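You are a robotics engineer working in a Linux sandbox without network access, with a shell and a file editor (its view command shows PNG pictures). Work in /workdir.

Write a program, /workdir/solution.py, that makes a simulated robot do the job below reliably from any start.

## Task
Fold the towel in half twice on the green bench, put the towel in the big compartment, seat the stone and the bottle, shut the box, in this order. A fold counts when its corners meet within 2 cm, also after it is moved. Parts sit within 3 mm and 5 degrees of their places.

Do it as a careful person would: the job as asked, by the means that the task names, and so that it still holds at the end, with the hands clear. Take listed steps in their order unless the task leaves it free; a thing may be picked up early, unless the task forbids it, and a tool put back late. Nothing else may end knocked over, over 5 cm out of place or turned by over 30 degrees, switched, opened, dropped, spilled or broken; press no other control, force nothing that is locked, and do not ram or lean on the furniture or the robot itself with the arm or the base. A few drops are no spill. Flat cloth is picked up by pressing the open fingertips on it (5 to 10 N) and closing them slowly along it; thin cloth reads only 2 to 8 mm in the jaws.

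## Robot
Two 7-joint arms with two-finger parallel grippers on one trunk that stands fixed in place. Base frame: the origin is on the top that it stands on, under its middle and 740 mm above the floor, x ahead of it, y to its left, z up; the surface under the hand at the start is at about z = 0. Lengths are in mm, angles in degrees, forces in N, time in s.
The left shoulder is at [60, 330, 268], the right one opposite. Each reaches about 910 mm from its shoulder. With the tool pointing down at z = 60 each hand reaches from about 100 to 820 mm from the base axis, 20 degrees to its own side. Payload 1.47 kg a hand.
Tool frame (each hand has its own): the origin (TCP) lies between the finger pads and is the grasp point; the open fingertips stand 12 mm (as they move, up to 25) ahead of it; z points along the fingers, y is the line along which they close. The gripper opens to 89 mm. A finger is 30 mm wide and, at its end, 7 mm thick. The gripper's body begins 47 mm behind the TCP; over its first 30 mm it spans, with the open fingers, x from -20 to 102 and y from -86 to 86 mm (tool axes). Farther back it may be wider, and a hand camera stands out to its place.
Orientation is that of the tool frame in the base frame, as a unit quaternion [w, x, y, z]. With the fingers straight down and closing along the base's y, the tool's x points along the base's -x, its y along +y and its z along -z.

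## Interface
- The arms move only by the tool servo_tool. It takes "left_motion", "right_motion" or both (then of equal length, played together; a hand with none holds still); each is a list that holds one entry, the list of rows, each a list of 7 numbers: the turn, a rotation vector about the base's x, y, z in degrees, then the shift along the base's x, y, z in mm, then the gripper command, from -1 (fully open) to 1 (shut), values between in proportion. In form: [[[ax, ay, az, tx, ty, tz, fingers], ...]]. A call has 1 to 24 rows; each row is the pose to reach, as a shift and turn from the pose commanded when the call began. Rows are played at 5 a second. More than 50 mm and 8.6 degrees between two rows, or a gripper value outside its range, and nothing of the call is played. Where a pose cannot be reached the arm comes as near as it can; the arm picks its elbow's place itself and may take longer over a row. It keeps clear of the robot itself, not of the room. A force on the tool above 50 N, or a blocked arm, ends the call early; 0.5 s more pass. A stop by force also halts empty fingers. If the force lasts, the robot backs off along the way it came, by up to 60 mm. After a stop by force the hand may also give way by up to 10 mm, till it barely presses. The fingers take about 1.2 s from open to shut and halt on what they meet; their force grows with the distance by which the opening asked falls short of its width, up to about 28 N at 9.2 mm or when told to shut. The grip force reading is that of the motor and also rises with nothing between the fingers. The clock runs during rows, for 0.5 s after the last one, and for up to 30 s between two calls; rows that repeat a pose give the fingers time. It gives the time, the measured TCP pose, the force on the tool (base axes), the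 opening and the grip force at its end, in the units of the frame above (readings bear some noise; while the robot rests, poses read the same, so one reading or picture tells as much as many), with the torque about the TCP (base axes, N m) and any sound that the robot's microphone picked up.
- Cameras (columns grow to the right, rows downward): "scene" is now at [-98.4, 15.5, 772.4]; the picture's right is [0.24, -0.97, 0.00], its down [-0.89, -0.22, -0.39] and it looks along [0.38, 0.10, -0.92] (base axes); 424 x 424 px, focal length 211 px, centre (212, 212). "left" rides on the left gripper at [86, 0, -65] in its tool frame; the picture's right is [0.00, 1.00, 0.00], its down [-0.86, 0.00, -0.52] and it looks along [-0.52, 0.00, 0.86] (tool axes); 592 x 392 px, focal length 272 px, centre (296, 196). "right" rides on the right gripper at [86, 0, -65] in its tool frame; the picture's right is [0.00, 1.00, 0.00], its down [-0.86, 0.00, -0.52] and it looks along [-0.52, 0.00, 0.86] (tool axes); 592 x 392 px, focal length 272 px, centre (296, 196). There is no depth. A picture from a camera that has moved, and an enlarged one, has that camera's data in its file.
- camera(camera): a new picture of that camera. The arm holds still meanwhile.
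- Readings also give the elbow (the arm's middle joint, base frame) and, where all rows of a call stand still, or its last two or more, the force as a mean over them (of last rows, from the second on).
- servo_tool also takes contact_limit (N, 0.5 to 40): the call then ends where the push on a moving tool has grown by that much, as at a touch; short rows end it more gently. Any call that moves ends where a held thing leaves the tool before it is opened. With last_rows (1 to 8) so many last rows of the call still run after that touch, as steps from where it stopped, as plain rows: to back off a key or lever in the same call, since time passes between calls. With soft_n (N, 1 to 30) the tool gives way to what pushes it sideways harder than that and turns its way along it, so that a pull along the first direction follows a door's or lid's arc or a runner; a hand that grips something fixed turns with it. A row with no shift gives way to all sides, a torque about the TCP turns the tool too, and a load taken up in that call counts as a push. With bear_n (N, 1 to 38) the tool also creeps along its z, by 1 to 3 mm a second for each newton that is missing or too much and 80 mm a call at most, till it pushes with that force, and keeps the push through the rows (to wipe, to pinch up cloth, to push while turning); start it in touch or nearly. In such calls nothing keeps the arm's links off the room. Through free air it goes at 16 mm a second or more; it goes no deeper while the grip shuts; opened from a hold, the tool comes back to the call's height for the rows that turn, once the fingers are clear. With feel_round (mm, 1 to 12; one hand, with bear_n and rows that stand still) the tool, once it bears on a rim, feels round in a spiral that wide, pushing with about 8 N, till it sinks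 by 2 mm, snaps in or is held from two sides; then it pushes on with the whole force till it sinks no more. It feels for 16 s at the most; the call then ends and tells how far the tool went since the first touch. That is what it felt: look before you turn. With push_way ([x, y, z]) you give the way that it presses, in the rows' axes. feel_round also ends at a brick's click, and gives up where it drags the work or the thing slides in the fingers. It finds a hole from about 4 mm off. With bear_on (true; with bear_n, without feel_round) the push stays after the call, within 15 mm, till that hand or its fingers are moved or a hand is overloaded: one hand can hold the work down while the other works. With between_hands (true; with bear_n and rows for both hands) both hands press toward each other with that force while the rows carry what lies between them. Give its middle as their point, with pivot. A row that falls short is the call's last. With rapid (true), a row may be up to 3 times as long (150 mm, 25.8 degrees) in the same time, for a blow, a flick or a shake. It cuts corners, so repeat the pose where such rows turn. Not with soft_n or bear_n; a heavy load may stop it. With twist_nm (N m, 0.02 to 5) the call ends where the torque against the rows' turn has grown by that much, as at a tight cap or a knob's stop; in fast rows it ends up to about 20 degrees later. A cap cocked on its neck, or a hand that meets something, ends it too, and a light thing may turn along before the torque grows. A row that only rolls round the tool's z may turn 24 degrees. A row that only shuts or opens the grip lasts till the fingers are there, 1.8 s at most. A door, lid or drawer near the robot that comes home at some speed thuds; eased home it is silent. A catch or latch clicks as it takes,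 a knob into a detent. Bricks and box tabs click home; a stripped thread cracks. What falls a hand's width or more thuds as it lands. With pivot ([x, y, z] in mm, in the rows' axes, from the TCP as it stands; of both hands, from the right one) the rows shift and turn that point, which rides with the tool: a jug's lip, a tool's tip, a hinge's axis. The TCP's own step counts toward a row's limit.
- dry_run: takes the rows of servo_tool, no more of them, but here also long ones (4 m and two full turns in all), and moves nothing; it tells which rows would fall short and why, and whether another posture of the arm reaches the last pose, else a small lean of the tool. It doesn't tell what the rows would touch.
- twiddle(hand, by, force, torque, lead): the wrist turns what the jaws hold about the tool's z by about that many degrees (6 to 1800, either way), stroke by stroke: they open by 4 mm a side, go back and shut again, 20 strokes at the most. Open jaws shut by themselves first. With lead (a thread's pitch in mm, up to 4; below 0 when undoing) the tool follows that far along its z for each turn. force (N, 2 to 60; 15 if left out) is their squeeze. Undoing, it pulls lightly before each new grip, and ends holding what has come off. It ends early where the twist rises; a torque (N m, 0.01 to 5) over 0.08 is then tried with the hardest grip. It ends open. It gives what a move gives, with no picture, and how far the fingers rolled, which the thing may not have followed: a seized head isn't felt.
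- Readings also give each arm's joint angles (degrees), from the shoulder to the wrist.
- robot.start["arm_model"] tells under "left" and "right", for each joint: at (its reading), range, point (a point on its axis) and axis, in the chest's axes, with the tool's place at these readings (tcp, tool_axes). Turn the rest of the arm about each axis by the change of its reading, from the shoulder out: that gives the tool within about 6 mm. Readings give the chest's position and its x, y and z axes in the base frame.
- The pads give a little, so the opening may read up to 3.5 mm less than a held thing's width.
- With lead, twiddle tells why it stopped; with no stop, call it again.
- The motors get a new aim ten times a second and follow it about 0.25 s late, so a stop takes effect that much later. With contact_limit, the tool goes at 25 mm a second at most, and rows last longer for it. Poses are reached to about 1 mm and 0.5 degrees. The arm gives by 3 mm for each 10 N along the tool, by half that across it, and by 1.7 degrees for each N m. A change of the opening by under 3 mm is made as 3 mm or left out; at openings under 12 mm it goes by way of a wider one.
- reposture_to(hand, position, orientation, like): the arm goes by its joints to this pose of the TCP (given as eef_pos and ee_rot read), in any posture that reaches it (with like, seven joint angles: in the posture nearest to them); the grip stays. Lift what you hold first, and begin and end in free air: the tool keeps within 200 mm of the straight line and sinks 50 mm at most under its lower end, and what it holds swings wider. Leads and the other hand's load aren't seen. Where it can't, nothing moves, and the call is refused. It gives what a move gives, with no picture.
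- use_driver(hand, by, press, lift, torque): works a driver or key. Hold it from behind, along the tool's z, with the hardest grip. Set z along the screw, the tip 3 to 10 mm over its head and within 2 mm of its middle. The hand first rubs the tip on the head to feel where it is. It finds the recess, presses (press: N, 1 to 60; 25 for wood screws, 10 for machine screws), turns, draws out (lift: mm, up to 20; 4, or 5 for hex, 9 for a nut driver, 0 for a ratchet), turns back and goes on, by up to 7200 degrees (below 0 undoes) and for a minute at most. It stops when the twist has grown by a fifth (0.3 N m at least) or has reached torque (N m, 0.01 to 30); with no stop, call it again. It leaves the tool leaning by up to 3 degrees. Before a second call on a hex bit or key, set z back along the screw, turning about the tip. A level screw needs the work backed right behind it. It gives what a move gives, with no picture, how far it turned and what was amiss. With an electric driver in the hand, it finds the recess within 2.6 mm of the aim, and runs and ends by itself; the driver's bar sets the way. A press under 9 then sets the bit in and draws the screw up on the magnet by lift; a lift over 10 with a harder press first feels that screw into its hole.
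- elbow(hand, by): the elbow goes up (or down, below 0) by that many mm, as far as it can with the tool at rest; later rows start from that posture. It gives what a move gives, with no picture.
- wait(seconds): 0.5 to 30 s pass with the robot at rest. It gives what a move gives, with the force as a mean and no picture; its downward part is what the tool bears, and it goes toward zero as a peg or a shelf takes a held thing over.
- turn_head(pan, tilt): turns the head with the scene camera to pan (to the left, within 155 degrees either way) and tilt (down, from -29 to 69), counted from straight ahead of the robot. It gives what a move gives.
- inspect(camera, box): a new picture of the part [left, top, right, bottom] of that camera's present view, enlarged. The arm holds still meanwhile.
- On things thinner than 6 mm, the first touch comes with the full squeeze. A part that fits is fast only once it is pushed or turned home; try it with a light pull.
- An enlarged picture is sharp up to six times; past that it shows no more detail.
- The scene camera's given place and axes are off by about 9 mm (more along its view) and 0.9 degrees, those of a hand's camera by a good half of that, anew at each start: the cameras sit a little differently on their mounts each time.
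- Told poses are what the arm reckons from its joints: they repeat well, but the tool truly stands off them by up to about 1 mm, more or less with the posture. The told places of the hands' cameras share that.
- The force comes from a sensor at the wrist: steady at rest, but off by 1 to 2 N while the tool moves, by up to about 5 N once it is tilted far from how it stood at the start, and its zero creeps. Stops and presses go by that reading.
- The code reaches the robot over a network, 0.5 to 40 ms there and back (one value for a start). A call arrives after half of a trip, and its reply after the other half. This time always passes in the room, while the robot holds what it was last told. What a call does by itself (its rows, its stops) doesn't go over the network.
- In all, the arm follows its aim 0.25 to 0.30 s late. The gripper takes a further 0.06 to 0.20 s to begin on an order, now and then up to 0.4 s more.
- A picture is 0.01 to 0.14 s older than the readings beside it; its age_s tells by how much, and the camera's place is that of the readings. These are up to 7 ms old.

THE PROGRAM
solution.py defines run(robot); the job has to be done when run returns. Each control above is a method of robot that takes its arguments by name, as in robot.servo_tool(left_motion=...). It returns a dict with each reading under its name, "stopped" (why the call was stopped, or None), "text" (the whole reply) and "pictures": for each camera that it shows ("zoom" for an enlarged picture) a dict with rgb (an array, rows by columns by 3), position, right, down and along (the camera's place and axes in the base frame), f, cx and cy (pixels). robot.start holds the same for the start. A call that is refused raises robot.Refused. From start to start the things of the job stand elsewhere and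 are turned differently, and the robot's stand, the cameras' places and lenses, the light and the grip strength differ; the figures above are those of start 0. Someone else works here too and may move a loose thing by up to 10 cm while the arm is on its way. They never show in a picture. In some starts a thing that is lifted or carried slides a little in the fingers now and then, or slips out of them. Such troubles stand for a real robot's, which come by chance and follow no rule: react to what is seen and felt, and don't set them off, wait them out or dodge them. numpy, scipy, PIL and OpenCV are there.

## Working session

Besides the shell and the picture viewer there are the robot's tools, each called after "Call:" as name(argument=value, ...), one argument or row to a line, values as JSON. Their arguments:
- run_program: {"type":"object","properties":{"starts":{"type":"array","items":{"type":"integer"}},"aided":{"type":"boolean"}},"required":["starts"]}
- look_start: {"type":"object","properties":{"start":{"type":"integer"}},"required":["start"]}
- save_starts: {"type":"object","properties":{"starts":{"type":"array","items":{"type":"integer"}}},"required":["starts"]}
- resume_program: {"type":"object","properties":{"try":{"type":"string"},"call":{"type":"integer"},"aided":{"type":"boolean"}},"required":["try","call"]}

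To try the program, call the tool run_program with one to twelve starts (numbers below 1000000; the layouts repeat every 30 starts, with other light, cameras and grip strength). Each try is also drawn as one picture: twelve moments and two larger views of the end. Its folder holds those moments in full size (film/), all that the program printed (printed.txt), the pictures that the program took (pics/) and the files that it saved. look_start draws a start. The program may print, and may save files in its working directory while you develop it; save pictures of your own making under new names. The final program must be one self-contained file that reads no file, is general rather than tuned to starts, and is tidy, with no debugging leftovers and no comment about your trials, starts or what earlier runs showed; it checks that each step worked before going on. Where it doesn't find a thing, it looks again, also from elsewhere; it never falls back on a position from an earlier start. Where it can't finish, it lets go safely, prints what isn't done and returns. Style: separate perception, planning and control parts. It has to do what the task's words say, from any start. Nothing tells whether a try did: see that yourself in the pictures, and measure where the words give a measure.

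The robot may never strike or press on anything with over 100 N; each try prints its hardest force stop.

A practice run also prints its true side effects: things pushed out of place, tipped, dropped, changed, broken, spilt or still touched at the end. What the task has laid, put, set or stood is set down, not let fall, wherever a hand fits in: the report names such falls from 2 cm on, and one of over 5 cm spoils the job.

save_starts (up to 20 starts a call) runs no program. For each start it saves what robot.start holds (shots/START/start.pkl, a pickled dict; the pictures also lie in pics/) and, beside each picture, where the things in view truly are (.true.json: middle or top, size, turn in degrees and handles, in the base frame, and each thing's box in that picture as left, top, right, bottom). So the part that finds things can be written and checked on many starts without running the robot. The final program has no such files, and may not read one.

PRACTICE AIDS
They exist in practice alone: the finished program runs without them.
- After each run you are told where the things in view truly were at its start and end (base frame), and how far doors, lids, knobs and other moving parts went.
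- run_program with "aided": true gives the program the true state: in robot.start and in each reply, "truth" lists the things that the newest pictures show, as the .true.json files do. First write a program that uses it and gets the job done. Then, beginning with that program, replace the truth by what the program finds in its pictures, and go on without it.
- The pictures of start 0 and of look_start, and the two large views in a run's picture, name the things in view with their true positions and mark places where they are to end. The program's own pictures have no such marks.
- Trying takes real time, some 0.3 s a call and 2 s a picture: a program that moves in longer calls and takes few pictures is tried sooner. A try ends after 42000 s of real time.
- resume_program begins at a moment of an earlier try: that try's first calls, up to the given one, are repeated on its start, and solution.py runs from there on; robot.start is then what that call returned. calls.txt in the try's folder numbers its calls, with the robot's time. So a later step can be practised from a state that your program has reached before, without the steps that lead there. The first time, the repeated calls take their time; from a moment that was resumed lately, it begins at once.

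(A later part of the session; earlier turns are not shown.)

Call:
run_program(
  starts=[0,2,3,4,5,6,7,8],
  aided=true,
)

```text
start 0: the program ran to its end; ended at 608 s after 399 calls; force stops 0; side effects: shop towel is still touched; picture: runs/164_start0/film.png
truly, at the start (base frame, mm): towel middle [200.0, 112.0, 16.0], its own corners [[180.0, 106.0, 1.0], [164.0, 37.0, 12.0], [151.0, 84.0, 24.0], [236.0, 231.0, 1.0]], 26% lying open; green bench top [274.0, 112.0, 0.0], turned -90.0 degrees; big compartment top [255.0, -162.0, 6.0], turned -37.0 degrees; cleaning kit box middle [273.0, -138.0, 31.0], turned -37.0 degrees; oilstone middle [38.0, 120.0, 13.0], turned 157.0 degrees; dropper bottle middle [71.0, 542.0, 23.0], turned 163.0 degrees; kit box lid middle [284.0, 424.0, 20.0], turned -29.0 degrees
truly, at the end (base frame, mm): towel middle [246.0, -615.0, 106.0], its own corners [[314.0, -549.0, 1.0], [257.0, -578.0, 2.0], [228.0, -559.0, 240.0], [279.0, -562.0, 88.0]], 12% lying open; green bench top [274.0, 112.0, 0.0], turned -90.0 degrees; big compartment top [255.0, -162.0, 6.0], turned -37.0 degrees; cleaning kit box middle [273.0, -138.0, 31.0], turned -37.0 degrees; oilstone middle [500.0, 574.0, 13.0], turned -23.0 degrees; kit box lid middle [300.0, 596.0, 20.0], turned -89.0 degrees; red plug middle [93.0, -855.0, 7.0], turned 0.0 degrees
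Not done: fold the towel and put it in the box; seat the stone; seat the bottle; shut the box (the towel is not in view).
!a posture was refused: it |halve|44|shift|halve|60|shift|!an edge of T is not where |!corner of T was not caught|!T is not in view|!T is not in view|!T is not in view|!T is not in view|!T is not in view|!T is not in view|254|25|min

start 2: the program ran to its end; ended at 573 s after 364 calls; force stops 0; side effects: none; picture: runs/164_start2/film.png
truly, at the start (base frame, mm): towel middle [263.0, -210.0, 16.0], its own corners [[285.0, -199.0, 1.0], [306.0, -176.0, 23.0], [284.0, -136.0, 14.0], [218.0, -295.0, 1.0]], 28% lying open; green bench top [126.0, -187.0, 0.0], turned 89.0 degrees; big compartment top [328.0, 191.0, 6.0], turned 164.0 degrees; cleaning kit box middle [320.0, 162.0, 31.0], turned 164.0 degrees; oilstone middle [425.0, -170.0, 13.0], turned -143.0 degrees; dropper bottle middle [346.0, -352.0, 23.0], turned -98.0 degrees; kit box lid middle [41.0, -532.0, 20.0], turned 89.0 degrees
truly, at the end (base frame, mm): towel middle [331.0, 191.0, 12.0], its own corners [[317.0, 267.0, 7.0], [276.0, 260.0, 19.0], [271.0, 277.0, 11.0], [276.0, 273.0, 7.0]], 28% lying open; green bench top [126.0, -187.0, 0.0], turned 89.0 degrees; big compartment top [326.0, 189.0, 6.0], turned 164.0 degrees; cleaning kit box middle [317.0, 160.0, 31.0], turned 164.0 degrees; kit box lid middle [316.0, 161.0, 76.0], turned 164.0 degrees
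shift|halve|13|flip|27|stow|stone|bottle|lid|47|19|min

start 3: the program ran to its end; ended at 544 s after 336 calls; force stops 0; side effects: shop towel is still touched; picture: runs/164_start3/film.png
truly, at the start (base frame, mm): towel middle [317.0, -187.0, 16.0], its own corners [[339.0, -185.0, 1.0], [356.0, -121.0, 7.0], [337.0, -122.0, 7.0], [261.0, -284.0, 1.0]], 29% lying open; green bench top [196.0, -212.0, 0.0], turned 95.0 degrees; big compartment top [252.0, 51.0, 6.0], turned -15.0 degrees; cleaning kit box middle [260.0, 81.0, 31.0], turned -15.0 degrees; oilstone middle [355.0, -324.0, 13.0], turned -89.0 degrees; dropper bottle middle [453.0, -502.0, 23.0], turned -139.0 degrees; kit box lid middle [170.0, -620.0, 20.0], turned -135.0 degrees
truly, at the end (base frame, mm): towel middle [261.0, 546.0, 70.0], its own corners [[291.0, 528.0, 3.0], [248.0, 596.0, 226.0], [296.0, 678.0, 9.0], [280.0, 384.0, 3.0]], 26% lying open; green bench top [196.0, -212.0, 0.0], turned 95.0 degrees; big compartment top [252.0, 51.0, 6.0], turned -15.0 degrees; cleaning kit box middle [260.0, 81.0, 31.0], turned -15.0 degrees; oilstone middle [24.0, -738.0, 13.0], turned 136.0 degrees; dropper bottle middle [530.0, -728.0, 23.0], turned -138.0 degrees; kit box lid middle [51.0, -581.0, 20.0], turned -89.0 degrees
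Not done: fold the towel and put it in the box; seat the stone; seat the bottle; shut the box (the towel is not in view).
shift|!corner of T was not caught|spread|spread|spread|!corner of T was not caught|!T is not in view|!T is not in view|!T is not in view|!T is not in view|!T is not in view|!T is not in view|!T is not in view|309|22|min

start 4: the program ran to its end; ended at 369 s after 232 calls; force stops 0; side effects: shop towel is still touched; picture: runs/164_start4/film.png
truly, at the start (base frame, mm): towel middle [258.0, -100.0, 17.0], its own corners [[274.0, -101.0, 1.0], [311.0, -44.0, 6.0], [302.0, -35.0, 6.0], [199.0, -192.0, 1.0]], 26% lying open; green bench top [172.0, -148.0, 0.0], turned 93.0 degrees; big compartment top [274.0, 177.0, 6.0], turned -132.0 degrees; cleaning kit box middle [297.0, 156.0, 31.0], turned -132.0 degrees; oilstone middle [435.0, -209.0, 13.0], turned 27.0 degrees; dropper bottle middle [230.0, -328.0, 23.0], turned -27.0 degrees; kit box lid middle [255.0, -597.0, 20.0], turned 80.0 degrees
truly, at the end (base frame, mm): towel middle [317.0, 549.0, 62.0], its own corners [[290.0, 514.0, 2.0], [486.0, 488.0, -19.0], [285.0, 510.0, 6.0], [244.0, 593.0, 249.0]], 37% lying open; green bench top [172.0, -148.0, 0.0], turned 93.0 degrees; big compartment top [274.0, 177.0, 6.0], turned -132.0 degrees; cleaning kit box middle [297.0, 156.0, 31.0], turned -132.0 degrees; oilstone middle [-17.0, -582.0, 13.0], turned -18.0 degrees; dropper bottle middle [21.0, -681.0, 23.0], turned -27.0 degrees; kit box lid middle [239.0, -600.0, 20.0], turned 83.0 degrees
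Not done: fold the towel and put it in the box; seat the stone; seat the bottle; shut the box (the towel is not in view).
!corner of T was not caught|!fingers met something unde|!T is not in fingers|!corner of T was not caught|!T is not in view|!T is not in view|!T is not in view|!T is not in view|376|13|min

start 5: the program ran to its end; ended at 241 s after 146 calls; force stops 0; side effects: shop towel is still touched; picture: runs/164_start5/film.png
truly, at the start (base frame, mm): towel middle [252.0, 42.0, 18.0], its own corners [[270.0, 50.0, 1.0], [282.0, 113.0, 26.0], [289.0, 98.0, 42.0], [212.0, -70.0, 1.0]], 26% lying open; green bench top [150.0, 38.0, 0.0], turned 96.0 degrees; big compartment top [295.0, 355.0, 6.0], turned -2.0 degrees; cleaning kit box middle [296.0, 386.0, 31.0], turned -2.0 degrees; oilstone middle [411.0, -6.0, 13.0], turned 30.0 degrees; dropper bottle middle [412.0, -352.0, 23.0], turned 126.0 degrees; kit box lid middle [335.0, -181.0, 20.0], turned 96.0 degrees
truly, at the end (base frame, mm): towel middle [327.0, 557.0, 79.0], its own corners [[254.0, 657.0, 0.0], [459.0, 453.0, 1.0], [328.0, 655.0, 1.0], [248.0, 598.0, 250.0]], 27% lying open; green bench top [150.0, 38.0, 0.0], turned 96.0 degrees; big compartment top [295.0, 355.0, 6.0], turned -2.0 degrees; cleaning kit box middle [296.0, 386.0, 31.0], turned -2.0 degrees; oilstone middle [332.0, 585.0, 13.0], turned -15.0 degrees; dropper bottle middle [412.0, -352.0, 23.0], turned 126.0 degrees; kit box lid middle [284.0, -383.0, 20.0], turned 6.0 degrees
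Not done: fold the towel and put it in the box; seat the stone; seat the bottle; shut the box (the towel is not in view).
!corner of T was not caught|!T is not in view|!T is not in view|!T is not in view|!T is not in view|!T is not in view|!T is not in view|!T is not in view|357|9|min

start 6: the program ran to its end; ended at 285 s after 199 calls; force stops 0; side effects: shop towel is still touched; picture: runs/164_start6/film.png
truly, at the start (base frame, mm): towel middle [362.0, -228.0, 15.0], its own corners [[379.0, -208.0, 1.0], [401.0, -161.0, 12.0], [402.0, -211.0, 26.0], [313.0, -344.0, 1.0]], 28% lying open; green bench top [199.0, -209.0, 0.0], turned 96.0 degrees; big compartment top [193.0, 124.0, 6.0], turned -162.0 degrees; cleaning kit box middle [203.0, 95.0, 31.0], turned -162.0 degrees; oilstone middle [477.0, -340.0, 13.0], turned -31.0 degrees; dropper bottle middle [473.0, -469.0, 23.0], turned -20.0 degrees; kit box lid middle [307.0, -517.0, 20.0], turned 172.0 degrees
truly, at the end (base frame, mm): towel middle [227.0, 562.0, 103.0], its own corners [[251.0, 553.0, 1.0], [248.0, 639.0, 1.0], [247.0, 597.0, 229.0], [224.0, 608.0, 205.0]], 12% lying open; green bench top [199.0, -209.0, 0.0], turned 96.0 degrees; big compartment top [189.0, 129.0, 6.0], turned -161.0 degrees; cleaning kit box middle [199.0, 100.0, 31.0], turned -161.0 degrees; oilstone middle [96.0, -709.0, 13.0], turned 14.0 degrees; dropper bottle middle [473.0, -469.0, 23.0], turned -20.0 degrees; kit box lid middle [307.0, -517.0, 20.0], turned 172.0 degrees
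Not done: fold the towel and put it in the box; seat the stone; seat the bottle; shut the box (the towel is not in view).
halve|65|!corner of T was not caught|!T is not in view|!T is not in view|!T is not in view|!T is not in view|!T is not in view|!T is not in view|!T is not in view|232|14|min

start 7: the program ran to its end; ended at 165 s after 102 calls; force stops 0; side effects: shop towel is still touched; picture: runs/164_start7/film.png
truly, at the start (base frame, mm): towel middle [245.0, 151.0, 14.0], its own corners [[224.0, 144.0, 1.0], [199.0, 108.0, 24.0], [198.0, 90.0, 19.0], [312.0, 257.0, 1.0]], 29% lying open; green bench top [304.0, 104.0, 0.0], turned -94.0 degrees; big compartment top [284.0, -271.0, 6.0], turned -39.0 degrees; cleaning kit box middle [303.0, -247.0, 31.0], turned -39.0 degrees; oilstone middle [70.0, 151.0, 13.0], turned 37.0 degrees; kit box lid middle [407.0, 464.0, 20.0], turned -141.0 degrees
truly, at the end (base frame, mm): towel middle [291.0, -573.0, 64.0], its own corners [[294.0, -548.0, 2.0], [391.0, -458.0, 4.0], [299.0, -523.0, 2.0], [237.0, -583.0, 227.0]], 32% lying open; green bench top [304.0, 104.0, 0.0], turned -94.0 degrees; big compartment top [284.0, -271.0, 6.0], turned -39.0 degrees; cleaning kit box middle [303.0, -247.0, 31.0], turned -39.0 degrees; oilstone middle [70.0, 151.0, 13.0], turned 37.0 degrees; kit box lid middle [407.0, 464.0, 20.0], turned -141.0 degrees; red plug middle [64.0, -849.0, 7.0], turned -4.0 degrees
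Not done: fold the towel and put it in the box; seat the stone; seat the bottle; shut the box (the towel is not in view).
!corner of T was not caught|!T is not in view|!T is not in view|!T is not in view|!T is not in view|!T is not in view|!T is not in view|!T is not in view|298|6|min

start 8: the program ran to its end; ended at 609 s after 369 calls; force stops 0; side effects: shop towel is still touched; picture: runs/164_start8/film.png
truly, at the start (base frame, mm): towel middle [220.0, -145.0, 15.0], its own corners [[241.0, -145.0, 1.0], [281.0, -96.0, 4.0], [270.0, -136.0, 23.0], [138.0, -231.0, 1.0]], 28% lying open; green bench top [175.0, -183.0, 0.0], turned 95.0 degrees; big compartment top [188.0, 89.0, 6.0], turned 7.0 degrees; cleaning kit box middle [184.0, 120.0, 31.0], turned 7.0 degrees; oilstone middle [387.0, -29.0, 13.0], turned -171.0 degrees; dropper bottle middle [503.0, -595.0, 23.0], turned -45.0 degrees; kit box lid middle [301.0, -436.0, 20.0], turned 86.0 degrees
truly, at the end (base frame, mm): towel middle [292.0, 546.0, 65.0], its own corners [[438.0, 507.0, 1.0], [330.0, 542.0, 14.0], [250.0, 601.0, 249.0], [312.0, 517.0, 8.0]], 26% lying open; green bench top [175.0, -183.0, 0.0], turned 95.0 degrees; big compartment top [188.0, 89.0, 6.0], turned 7.0 degrees; cleaning kit box middle [184.0, 120.0, 31.0], turned 7.0 degrees; oilstone middle [20.0, -586.0, 13.0], turned -172.0 degrees; kit box lid middle [211.0, -635.0, 20.0], turned 87.0 degrees
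Not done: fold the towel and put it in the box; seat the stone; seat the bottle; shut the box (the towel is not in view).
shift|!corner of T was not caught|!a posture was refused: it |!lid is not in fingers|!a posture was refused: it |spread|!corner of T was not caught|!T is not in view|!T is not in view|!T is not in view|!T is not in view|!T is not in view|!T is not in view|!T is not in view|325|19|min
```

```bash
cd /workdir && ls runs | tail -12 && wc -l src/* && cat src/i_unfurl.py && cat dev/cloth.py && cat dev/hooks.py
```

```text
160_start5
161_start5
162_start5
163_start5
164_start0
164_start2
164_start3
164_start4
164_start5
164_start6
164_start7
164_start8
   250 src/a_head.py
   103 src/b_view.py
   285 src/c_edges.py
   190 src/d_towel.py
   142 src/e_arm.py
    99 src/f_route.py
   142 src/g_parts.py
   562 src/g_strokes.py
   380 src/h_control.py
   191 src/i_parts.py
   101 src/i_unfurl.py
   292 src/j_folder.py
    42 src/k_job.py
  2779 total


class Unfurler:
    """Gets a pinched towel to hang from two neighbouring corners, each held by its faces."""

    ENTRY, END, DEPTH, GAP = 38.0, 270.0, 16.0, 5.0

    def __init__(self, place, meeting):
        self.place, self.arms, self.eyes, self.meeting = place, place.arms, place.eyes, meeting
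        self.runner, self.holder = meeting.runner, meeting.holder

    def _move(self, goals, step=25.0, settle=1, **options):
        return self.arms.move(goals, step, settle, lenient=True, **options)

    def _check_grip(self, hand):
        if not self.arms.holds_cloth(hand):
            raise Trouble("the towel is not in the fingers")

    def _clamp(self, hand):
        """Shuts a hand, a second time if it halts on a twist of the cloth. Returns whether it holds a single layer."""
        arms = self.arms
        for again in (False, True):
            if again:
                arms.grip({hand: 14.0}, rows=2)
            arms.play({hand: [arms.aim[hand]] * 2}, {hand: 0.0}, lenient=True)
            if arms.width(hand) < 3.6:
                break
        note("clamp", hand, arms.width(hand))
        return arms.holds_cloth(hand) and arms.width(hand) < 2.3

    def _side_view(self):
        tool = self.arms.pose(self.runner)
        return self.eyes.enlarge("scene", tool.outward(cuboid(250, 2, -110, 140))), tool

    def _hand_over(self):
        """Turns the pinch level, so that the corner stands out from it, and takes the corner with the other hand."""
        arms, place, meeting, runner, holder = self.arms, self.place, self.meeting, self.runner, self.holder
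        place.travel(runner, meeting.offering(0.0))
        self._check_grip(runner)
        arms.grip({holder: 40.0})
        place.travel(holder, meeting.taking(110.0))
        self._move({holder: meeting.taking(45.0)})
        peek("offer", meeting)
        self._move({holder: meeting.taking(8.0)}, 10.0)
        arms.grip({holder: 14.0}, rows=3)
        if not self._clamp(holder):
            raise Trouble("the corner of the towel was not caught")
        peek("taken", meeting)
        arms.grip({runner: 50.0}, rows=3)
        self._move({runner: meeting.offering(90.0)}, 20.0, settle=0)

    def _enter(self):
        """Puts the runner's fingers loosely round the hem under the holder. Returns a gauge and how far out they stand."""
        out = -8.0
        for _ in range(3):
            self._move({self.runner: self.meeting.running(out, self.ENTRY)}, 15.0)
            self.arms.grip({self.runner: self.GAP}, rows=4)
            sight = self._side_view()
            gauge = HemGauge(*sight)
            excess = gauge.depth(*sight) - self.DEPTH
            note("entered", out, gauge.fit, excess, gauge.row, gauge.column, self.arms.width(self.runner))
            if abs(excess) < 8.0:
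                break
            self.arms.grip({self.runner: 40.0}, rows=2)
            out += np.clip(excess, -10.0, 10.0)
        else:
            raise Trouble("the hem of the towel was not caught")
        return gauge, out + excess

    def _run_down(self):
        """Runs down the hem, steering so that it stays well between the pads. Returns its depth at the end, or 0."""
        gauge, out = self._enter()
        log = []
        for length in np.linspace(self.ENTRY, self.END, 9)[1:]:
            out = min(out + 3.0, length / 2)
            snagged = self._move({self.runner: self.meeting.running(out, np.sqrt(length ** 2 - out ** 2))}, 10.0, contact_limit=5.0)
            self._check_grip(self.holder)
            depth = gauge.depth(*self._side_view())
            log.append(f"{out:.0f}:{depth:.0f}")
            if snagged or depth < 4.0:
                note("lost", snagged, *log)
                return 0.0
            out += np.clip(depth - self.DEPTH, -10.0, 15.0)
        note("ran", *log)
        return depth

    def unfurl(self):
        """Returns for each hand how far its fingertips are from the held hem and from the hem next to it."""
        arms, meeting, runner = self.arms, self.meeting, self.runner
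        self.eyes.turn_head(meeting.top[1] / 8, 46.0)
        self._hand_over()
        for _ in range(3):
            self._move({self.holder: meeting.holding(), runner: meeting.running(130.0, 45.0)}, settle=5)
            peek("hang", meeting)
            depth = self._run_down()
            if depth and self._clamp(runner):
                peek("ran", meeting)
                return {runner: (depth, 6.0 + depth / 3), self.holder: (PINCH_INSET, CORNER_DEPTH + 2)}
            arms.grip({runner: 50.0}, rows=2)
            self._move({runner: arms.aim[runner].shifted(-80 * arms.aim[runner].axes[:, 2])}, settle=0)
        raise Trouble("the hem of the towel could not be followed")
_view0 = Eyes._view
def _view1(s, *a): v = _view0(s, *a); v.call = _S['calls']; return v
Eyes._view = _view1
HIST = []; LIMIT = 2400
_w0 = Workplace.__init__
def _w1(s, robot): _w0(s, robot if isinstance(robot, Spy) else Spy(robot)); _S['place'] = s
Workplace.__init__ = _w1
def _init(s, *a): Exception.__init__(s, *a); note('TROUBLE', *a); HIST.append('!' + str(a[0]).replace('the ', '').replace('towel', 'T')[:26])
Trouble.__init__ = _init
_find0, _make0, _seat0 = Folder.find_holds, Folder.make, Packer.seat
def _find1(f):
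    holds = _find0(f); stroke, station = f.stroke, f.station
    keep(f.place, stroke, station, views=[v.call for v in f.place.towel.views])
    D = tw('seen ' + (stroke.kind if stroke else ''), stroke and (placed(station, stroke.length) if stroke.kind == 'flip' else station))
    if D and HIST and HIST[-1] in ('halve', 'flip'): HIST.append(D[1] if stroke is HALVE else D[5])
    if time.time() - _S['t0'] > LIMIT: raise TimeoutError
    return holds
def _make1(f, holds):
    n = f.shifts_made; _make0(f, holds); HIST.append('shift' if f.shifts_made > n else f.stroke.kind)
def _seat1(p, name): _seat0(p, name); HIST.append(name)
Folder.find_holds, Folder.make, Packer.seat = _find1, _make1, _seat1
_run0 = run
def run(robot):
    try: _run0(robot)
    except TimeoutError: pass
    except Exception: note(traceback.format_exc()); print(traceback.format_exc()[-300:])
    print(*HIST, (tw('end') or [0])[-1], round((time.time() - _S['t0']) / 60), 'min', sep='|')
def KK(): return np.array(_S['truth']['towel']['own_corners'], float)
def tw(tag, frame=None):
    t = _S['truth'].get('towel')
    if t:
        K = KK(); D = np.sort(norm(K[:, None] - K)[np.triu_indices(4, 1)]).round().astype(int).tolist()
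        L = K if frame is None else np.c_[Rect(frame[:2], frame[2], (0, 0)).inward(K), K[:, 2]]
        note('TOWEL', tag, 'top', int(t['top_z']), str(L.round().astype(int).tolist()).replace(' ', ''), D[1], D[5])
        return D
def keep(place, stroke=None, station=None, **more):
    pickle.dump(dict(bench=vars(place.bench), wall=place.wall, things={n: vars(t.pose) for n, t in place.things.items()}, mounts=place.eyes.mounts, opening=place.arms.opening, stroke=stroke and (vars(stroke), station), **more), open(f"s{_S['calls']:03d}.pkl", 'wb'))
def restore(robot, path):
    d = pickle.load(open('/workdir/runs/' + path, 'rb')); _S['calls'] = int(path[-7:-4])
    place = _S['place'] = Workplace(Spy(robot))
    place.bench, place.wall = Rect(**d['bench']), d['wall']
    place.things = {n: Thing(n, Pose(**p)) for n, p in d['things'].items()}
    place.eyes.mounts = d['mounts']; place.arms.opening.update(d.get('opening', {}))
    for t in robot.start.get('truth') or []: _S['truth'][t['name']] = t
    return place, d
def stash(f, course, grips): keep(f.place, stance=[vars(j) for j in course.stance], grips=grips, meeting=vars(_S['meeting']), station_=course.station); note('HALVE', course.stance, course.station, course.cost)
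FILM = []; NCOL = 7; PEEK = True
def film(im, tag):
    h, w = im.shape[:2]; im = cv2.resize((255 * (np.asarray(im)[:, (w - h) // 2:][:, :h] / 255) ** .8).astype(np.uint8), (256, 256), interpolation=cv2.INTER_AREA)
    cv2.putText(im, tag, (4, 14), 0, 0.5, (255, 255, 0)); FILM.append(im); ims = FILM + [0 * im] * (-len(FILM) % NCOL)
    cv2.imwrite('strip.png', np.vstack([np.hstack(ims[i:i + NCOL]) for i in range(0, len(ims), NCOL)])[..., ::-1]); cv2.imwrite(f'f{len(FILM):02d}_{tag.split()[0]}.png', im[..., ::-1])
def snap(hand, box, tag): film(list(_S['place'].arms.robot.inspect(camera=hand, box=box)['pictures'].values())[0]['rgb'], tag)
def scene_at(p, r, tag): film(_S['place'].eyes.enlarge('scene', p + drum(r, -r / 2, r / 2)).rgb, tag)
def peek(tag, m):
    _S['meeting'] = m
    if not PEEK: return
    arms = _S['place'].arms; h = m.holder if tag in ('taken', 'hang') else m.runner
    if tag == 'offer': snap(m.holder, [186, 110, 406, 330], tag)
    elif tag == 'ran': scene_at(arms.pose(h).point, 80, tag)
    else: snap(h, [176, 130, 416, 370], tag)
    if 'towel' in _S['truth']: t = arms.pose(h); K = KK(); i = norm(K - t.point).argmin(); note('PEEK', tag, i, t.inward(K[i]) - [0, 0, 24.5])
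def peek2(tag, f):
    if not PEEK: return
    if tag in ('hang',): f.place.overlook(); scene_at(at_height(f.state[:, :2].mean(0), f.state[0, 3] * .6), 220, 'two')
    else:
        for h in f.hands: snap(h, [100, 0, 492, 392], f'{tag} {h}')
```

```bash
cd /workdir && for s in 3 4; do echo == $s; cut -c1-220 runs/164_start$s/log.txt | head -70; ls runs/164_start$s; done
```

```text
== 3
[60 79s] TOWEL seen  top 60 [[339,-185,1],[356,-121,7],[337,-122,7],[261,-284,1]] 63 189
[60 79s] COURSE Stroke(kind='shift', offsets=(0.0,), width=300.0, length=300.0) (Jaw(hand='left', side=-1, twist=0.0),) 9.47 [[302.0, -188.0, 118.0]] [ 362.2 -188.5  117.6]
[71 104s] STOP servo_tool stopped in row 4 (left hand): the held thing left the tool; the commanded pose is now the measured one
[86 122s] TOWEL seen  top 46 [[392,-180,1],[410,-116,5],[392,-116,9],[316,-284,1]] 64 193
[104 156s] COURSE Stroke(kind='pinch', offsets=(-3.0,), width=0.0, length=300.0) (Jaw(hand='left', side=-1, twist=0.0),) 6.87 [[288.0, -243.0, 123.0]] [ 330. -264.    0.]
[110 167s] TOWEL pinch [1.9 0.5] 93 -2 top 46 [[0,-118,1],[45,-167,5],[55,-151,9],[-49,1,1]] 64 193
[115 180s] bitten [(2.9, 4.2)]
[123 193s] PEEK offer 3 [-4.9 15.2 24.6]
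[126 208s] clamp right 2.9
[126 208s] TROUBLE the corner of the towel was not caught
[149 242s] TOWEL seen  top 69 [[324,-573,1],[369,-600,1],[283,-576,4],[244,-524,1]] 52 146
[181 287s] SLID [ 0.8 -0.4  0.5 -0.  -0.3  0. ]
[205 326s] COURSE Stroke(kind='spread', offsets=(0.0,), width=150.0, length=325.0) (Jaw(hand='right', side=-1, twist=0.0),) 129.97 [[393.0, -587.0, 165.0]] [ 352. -374.   75.]
[213 345s] bitten [(4.5, 6.3)]
[232 373s] TOWEL seen spread top 54 [[143,36,6],[80,2,15],[147,-29,9],[159,-87,1]] 65 124
[232 373s] COURSE Stroke(kind='spread', offsets=(0.0,), width=150.0, length=325.0) (Jaw(hand='right', side=-1, twist=0.0),) 131.16 [[339.0, -366.0, 71.0]] [ 352. -396.   75.]
[240 393s] bitten [(4.8, 6.5)]
[259 420s] TOWEL seen spread top 56 [[139,46,1],[73,-7,4],[160,-33,5],[181,-38,1]] 82 112
[259 420s] COURSE Stroke(kind='spread', offsets=(0.0,), width=150.0, length=325.0) (Jaw(hand='right', side=-1, twist=0.0),) 130.22 [[376.0, -273.0, -58.0]] [ 418. -418.  105.]
[267 444s] bitten [(4.5, 3.9)]
[286 474s] TOWEL seen spread top 44 [[78,-19,2],[306,-39,1],[227,62,9],[6,62,1]] 129 317
[286 474s] COURSE Stroke(kind='pinch', offsets=(-3.0,), width=0.0, length=300.0) (Jaw(hand='right', side=1, twist=0.0),) 78.62 [[422.0, -141.0, -39.0]] [ 462. -286.  180.]
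[290 482s] TOWEL pinch [-9.2 -0.2] 108 7 top 44 [[108,-169,2],[-47,-1,1],[-57,-129,9],[107,-277,1]] 129 317
[295 496s] bitten [(1.9, 27.8)]
[303 510s] PEEK offer 1 [ 2.2 12.8 23.3]
[308 518s] clamp left 4.0
[308 518s] TROUBLE the corner of the towel was not caught
[317 531s] TROUBLE the towel is not in view
[320 533s] TROUBLE the towel is not in view
[323 535s] TROUBLE the towel is not in view
[326 537s] TROUBLE the towel is not in view
[329 539s] TROUBLE the towel is not in view
[332 541s] TROUBLE the towel is not in view
[335 543s] TROUBLE the towel is not in view
[336 544s] TOWEL end top 239 [[291,528,3],[248,596,226],[296,678,9],[280,384,3]] 150 309
calls.txt
f01_offer.png
f02_offer.png
film
film.png
log.txt
pics
printed.txt
s060.pkl
s086.pkl
s149.pkl
s232.pkl
s259.pkl
s286.pkl
solution.py
strip.png
v002.pkl
v006.pkl
v008.pkl
v010.pkl
v012.pkl
v015.pkl
v017.pkl
v019.pkl
v022.pkl
v026.pkl
v027.pkl
v028.pkl
v029.pkl
v032.pkl
v035.pkl
v038.pkl
v041.pkl
v045.pkl
v046.pkl
v047.pkl
v048.pkl
v050.pkl
v052.pkl
v054.pkl
v056.pkl
v058.pkl
v060.pkl
v068.pkl
v078.pkl
v080.pkl
v082.pkl
v084.pkl
v086.pkl
v088.pkl
v091.pkl
v096.pkl
v099.pkl
v110.pkl
v113.pkl
v118.pkl
v123.pkl
v134.pkl
v137.pkl
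v139.pkl
v141.pkl
v143.pkl
v145.pkl
v147.pkl
v149.pkl
v151.pkl
v154.pkl
v159.pkl
v162.pkl
v170.pkl
v173.pkl
v178.pkl
v181.pkl
v189.pkl
v192.pkl
v197.pkl
v200.pkl
v211.pkl
v224.pkl
v226.pkl
v228.pkl
v230.pkl
v232.pkl
v238.pkl
v251.pkl
v253.pkl
v255.pkl
v257.pkl
v259.pkl
v265.pkl
v278.pkl
v280.pkl
v282.pkl
v284.pkl
v286.pkl
v290.pkl
v293.pkl
v298.pkl
v303.pkl
v317.pkl
v320.pkl
v323.pkl
v326.pkl
v329.pkl
v332.pkl
v335.pkl
== 4
[57 80s] TOWEL seen  top 61 [[274,-101,1],[311,-44,6],[302,-35,6],[199,-192,1]] 68 188
[78 120s] COURSE Stroke(kind='pinch', offsets=(-3.0,), width=0.0, length=300.0) (Jaw(hand='left', side=-1, twist=0.0),) 4.13 [[179.0, -148.0, 115.0]] [ 220. -176.   60.]
[84 131s] TOWEL pinch [0.5 1.4] 91 -1 top 61 [[3,-104,1],[40,-161,6],[52,-157,6],[-49,1,1]] 68 188
[89 144s] bitten [(2.9, 7.1)]
[97 158s] PEEK offer 3 [-2.8 16.7 25.1]
[100 164s] clamp right 2.3
[100 164s] TROUBLE the corner of the towel was not caught
[124 199s] TOWEL seen  top 71 [[310,-536,12],[360,-541,15],[303,-594,14],[230,-477,5]] 58 145
[143 229s] COURSE Stroke(kind='spread', offsets=(0.0,), width=150.0, length=325.0) (Jaw(hand='right', side=-1, twist=0.0),) 133.83 [[372.0, -624.0, 137.0]] [ 418. -462.   90.]
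[149 238s] TROUBLE the fingers met something under the towel
[169 260s] TOWEL seen  top 71 [[310,-536,12],[361,-539,14],[303,-594,13],[230,-477,5]] 58 145
[169 260s] COURSE Stroke(kind='spread', offsets=(0.0,), width=150.0, length=325.0) (Jaw(hand='right', side=-1, twist=0.0),) 129.0 [[418.0, -531.0, -176.0]] [ 396. -462. -270.]
[177 278s] bitten [(0.0, 19.3)]
[177 278s] TROUBLE the towel is not in the fingers
[198 306s] TOWEL seen  top 63 [[286,-531,12],[347,-543,12],[290,-592,12],[246,-443,1]] 62 156
[198 306s] COURSE Stroke(kind='pinch', offsets=(-3.0,), width=0.0, length=300.0) (Jaw(hand='right', side=1, twist=0.0),) 113.12 [[293.0, -449.0, -7.0]] [ 396. -198.  195.]
[202 313s] TOWEL pinch [ 0.5 -0.1] 84 -0 top 63 [[3,-82,12],[65,-86,12],[14,-142,12],[-48,1,1]] 62 156
[207 326s] bitten [(2.9, 5.9)]
[215 340s] PEEK offer 3 [ 6.4 -2.5 26.4]
[218 354s] clamp left 2.9
[218 354s] TROUBLE the corner of the towel was not caught
[226 366s] TROUBLE the towel is not in view
[228 367s] TROUBLE the towel is not in view
[230 368s] TROUBLE the towel is not in view
[232 369s] TROUBLE the towel is not in view
[232 369s] TOWEL end top 249 [[290,514,2],[486,488,-19],[285,510,6],[244,593,249]] 199 376
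calls.txt
f01_offer.png
f02_offer.png
film
film.png
log.txt
pics
printed.txt
s057.pkl
s124.pkl
s169.pkl
s198.pkl
solution.py
strip.png
v002.pkl
v005.pkl
v007.pkl
v009.pkl
v011.pkl
v013.pkl
v015.pkl
v017.pkl
v020.pkl
v023.pkl
v024.pkl
v025.pkl
v026.pkl
v029.pkl
v032.pkl
v035.pkl
v038.pkl
v039.pkl
v040.pkl
v041.pkl
v043.pkl
v046.pkl
v049.pkl
v051.pkl
v053.pkl
v055.pkl
v057.pkl
v061.pkl
v064.pkl
v069.pkl
v073.pkl
v084.pkl
v087.pkl
v092.pkl
v097.pkl
v109.pkl
v112.pkl
v114.pkl
v116.pkl
v118.pkl
v120.pkl
v122.pkl
v124.pkl
v126.pkl
v129.pkl
v134.pkl
v138.pkl
v154.pkl
v157.pkl
v159.pkl
v161.pkl
v163.pkl
v165.pkl
v167.pkl
v169.pkl
v175.pkl
v183.pkl
v186.pkl
v188.pkl
v190.pkl
v192.pkl
v194.pkl
v196.pkl
v198.pkl
v202.pkl
v205.pkl
v210.pkl
v215.pkl
v226.pkl
v228.pkl
v230.pkl
v232.pkl
```

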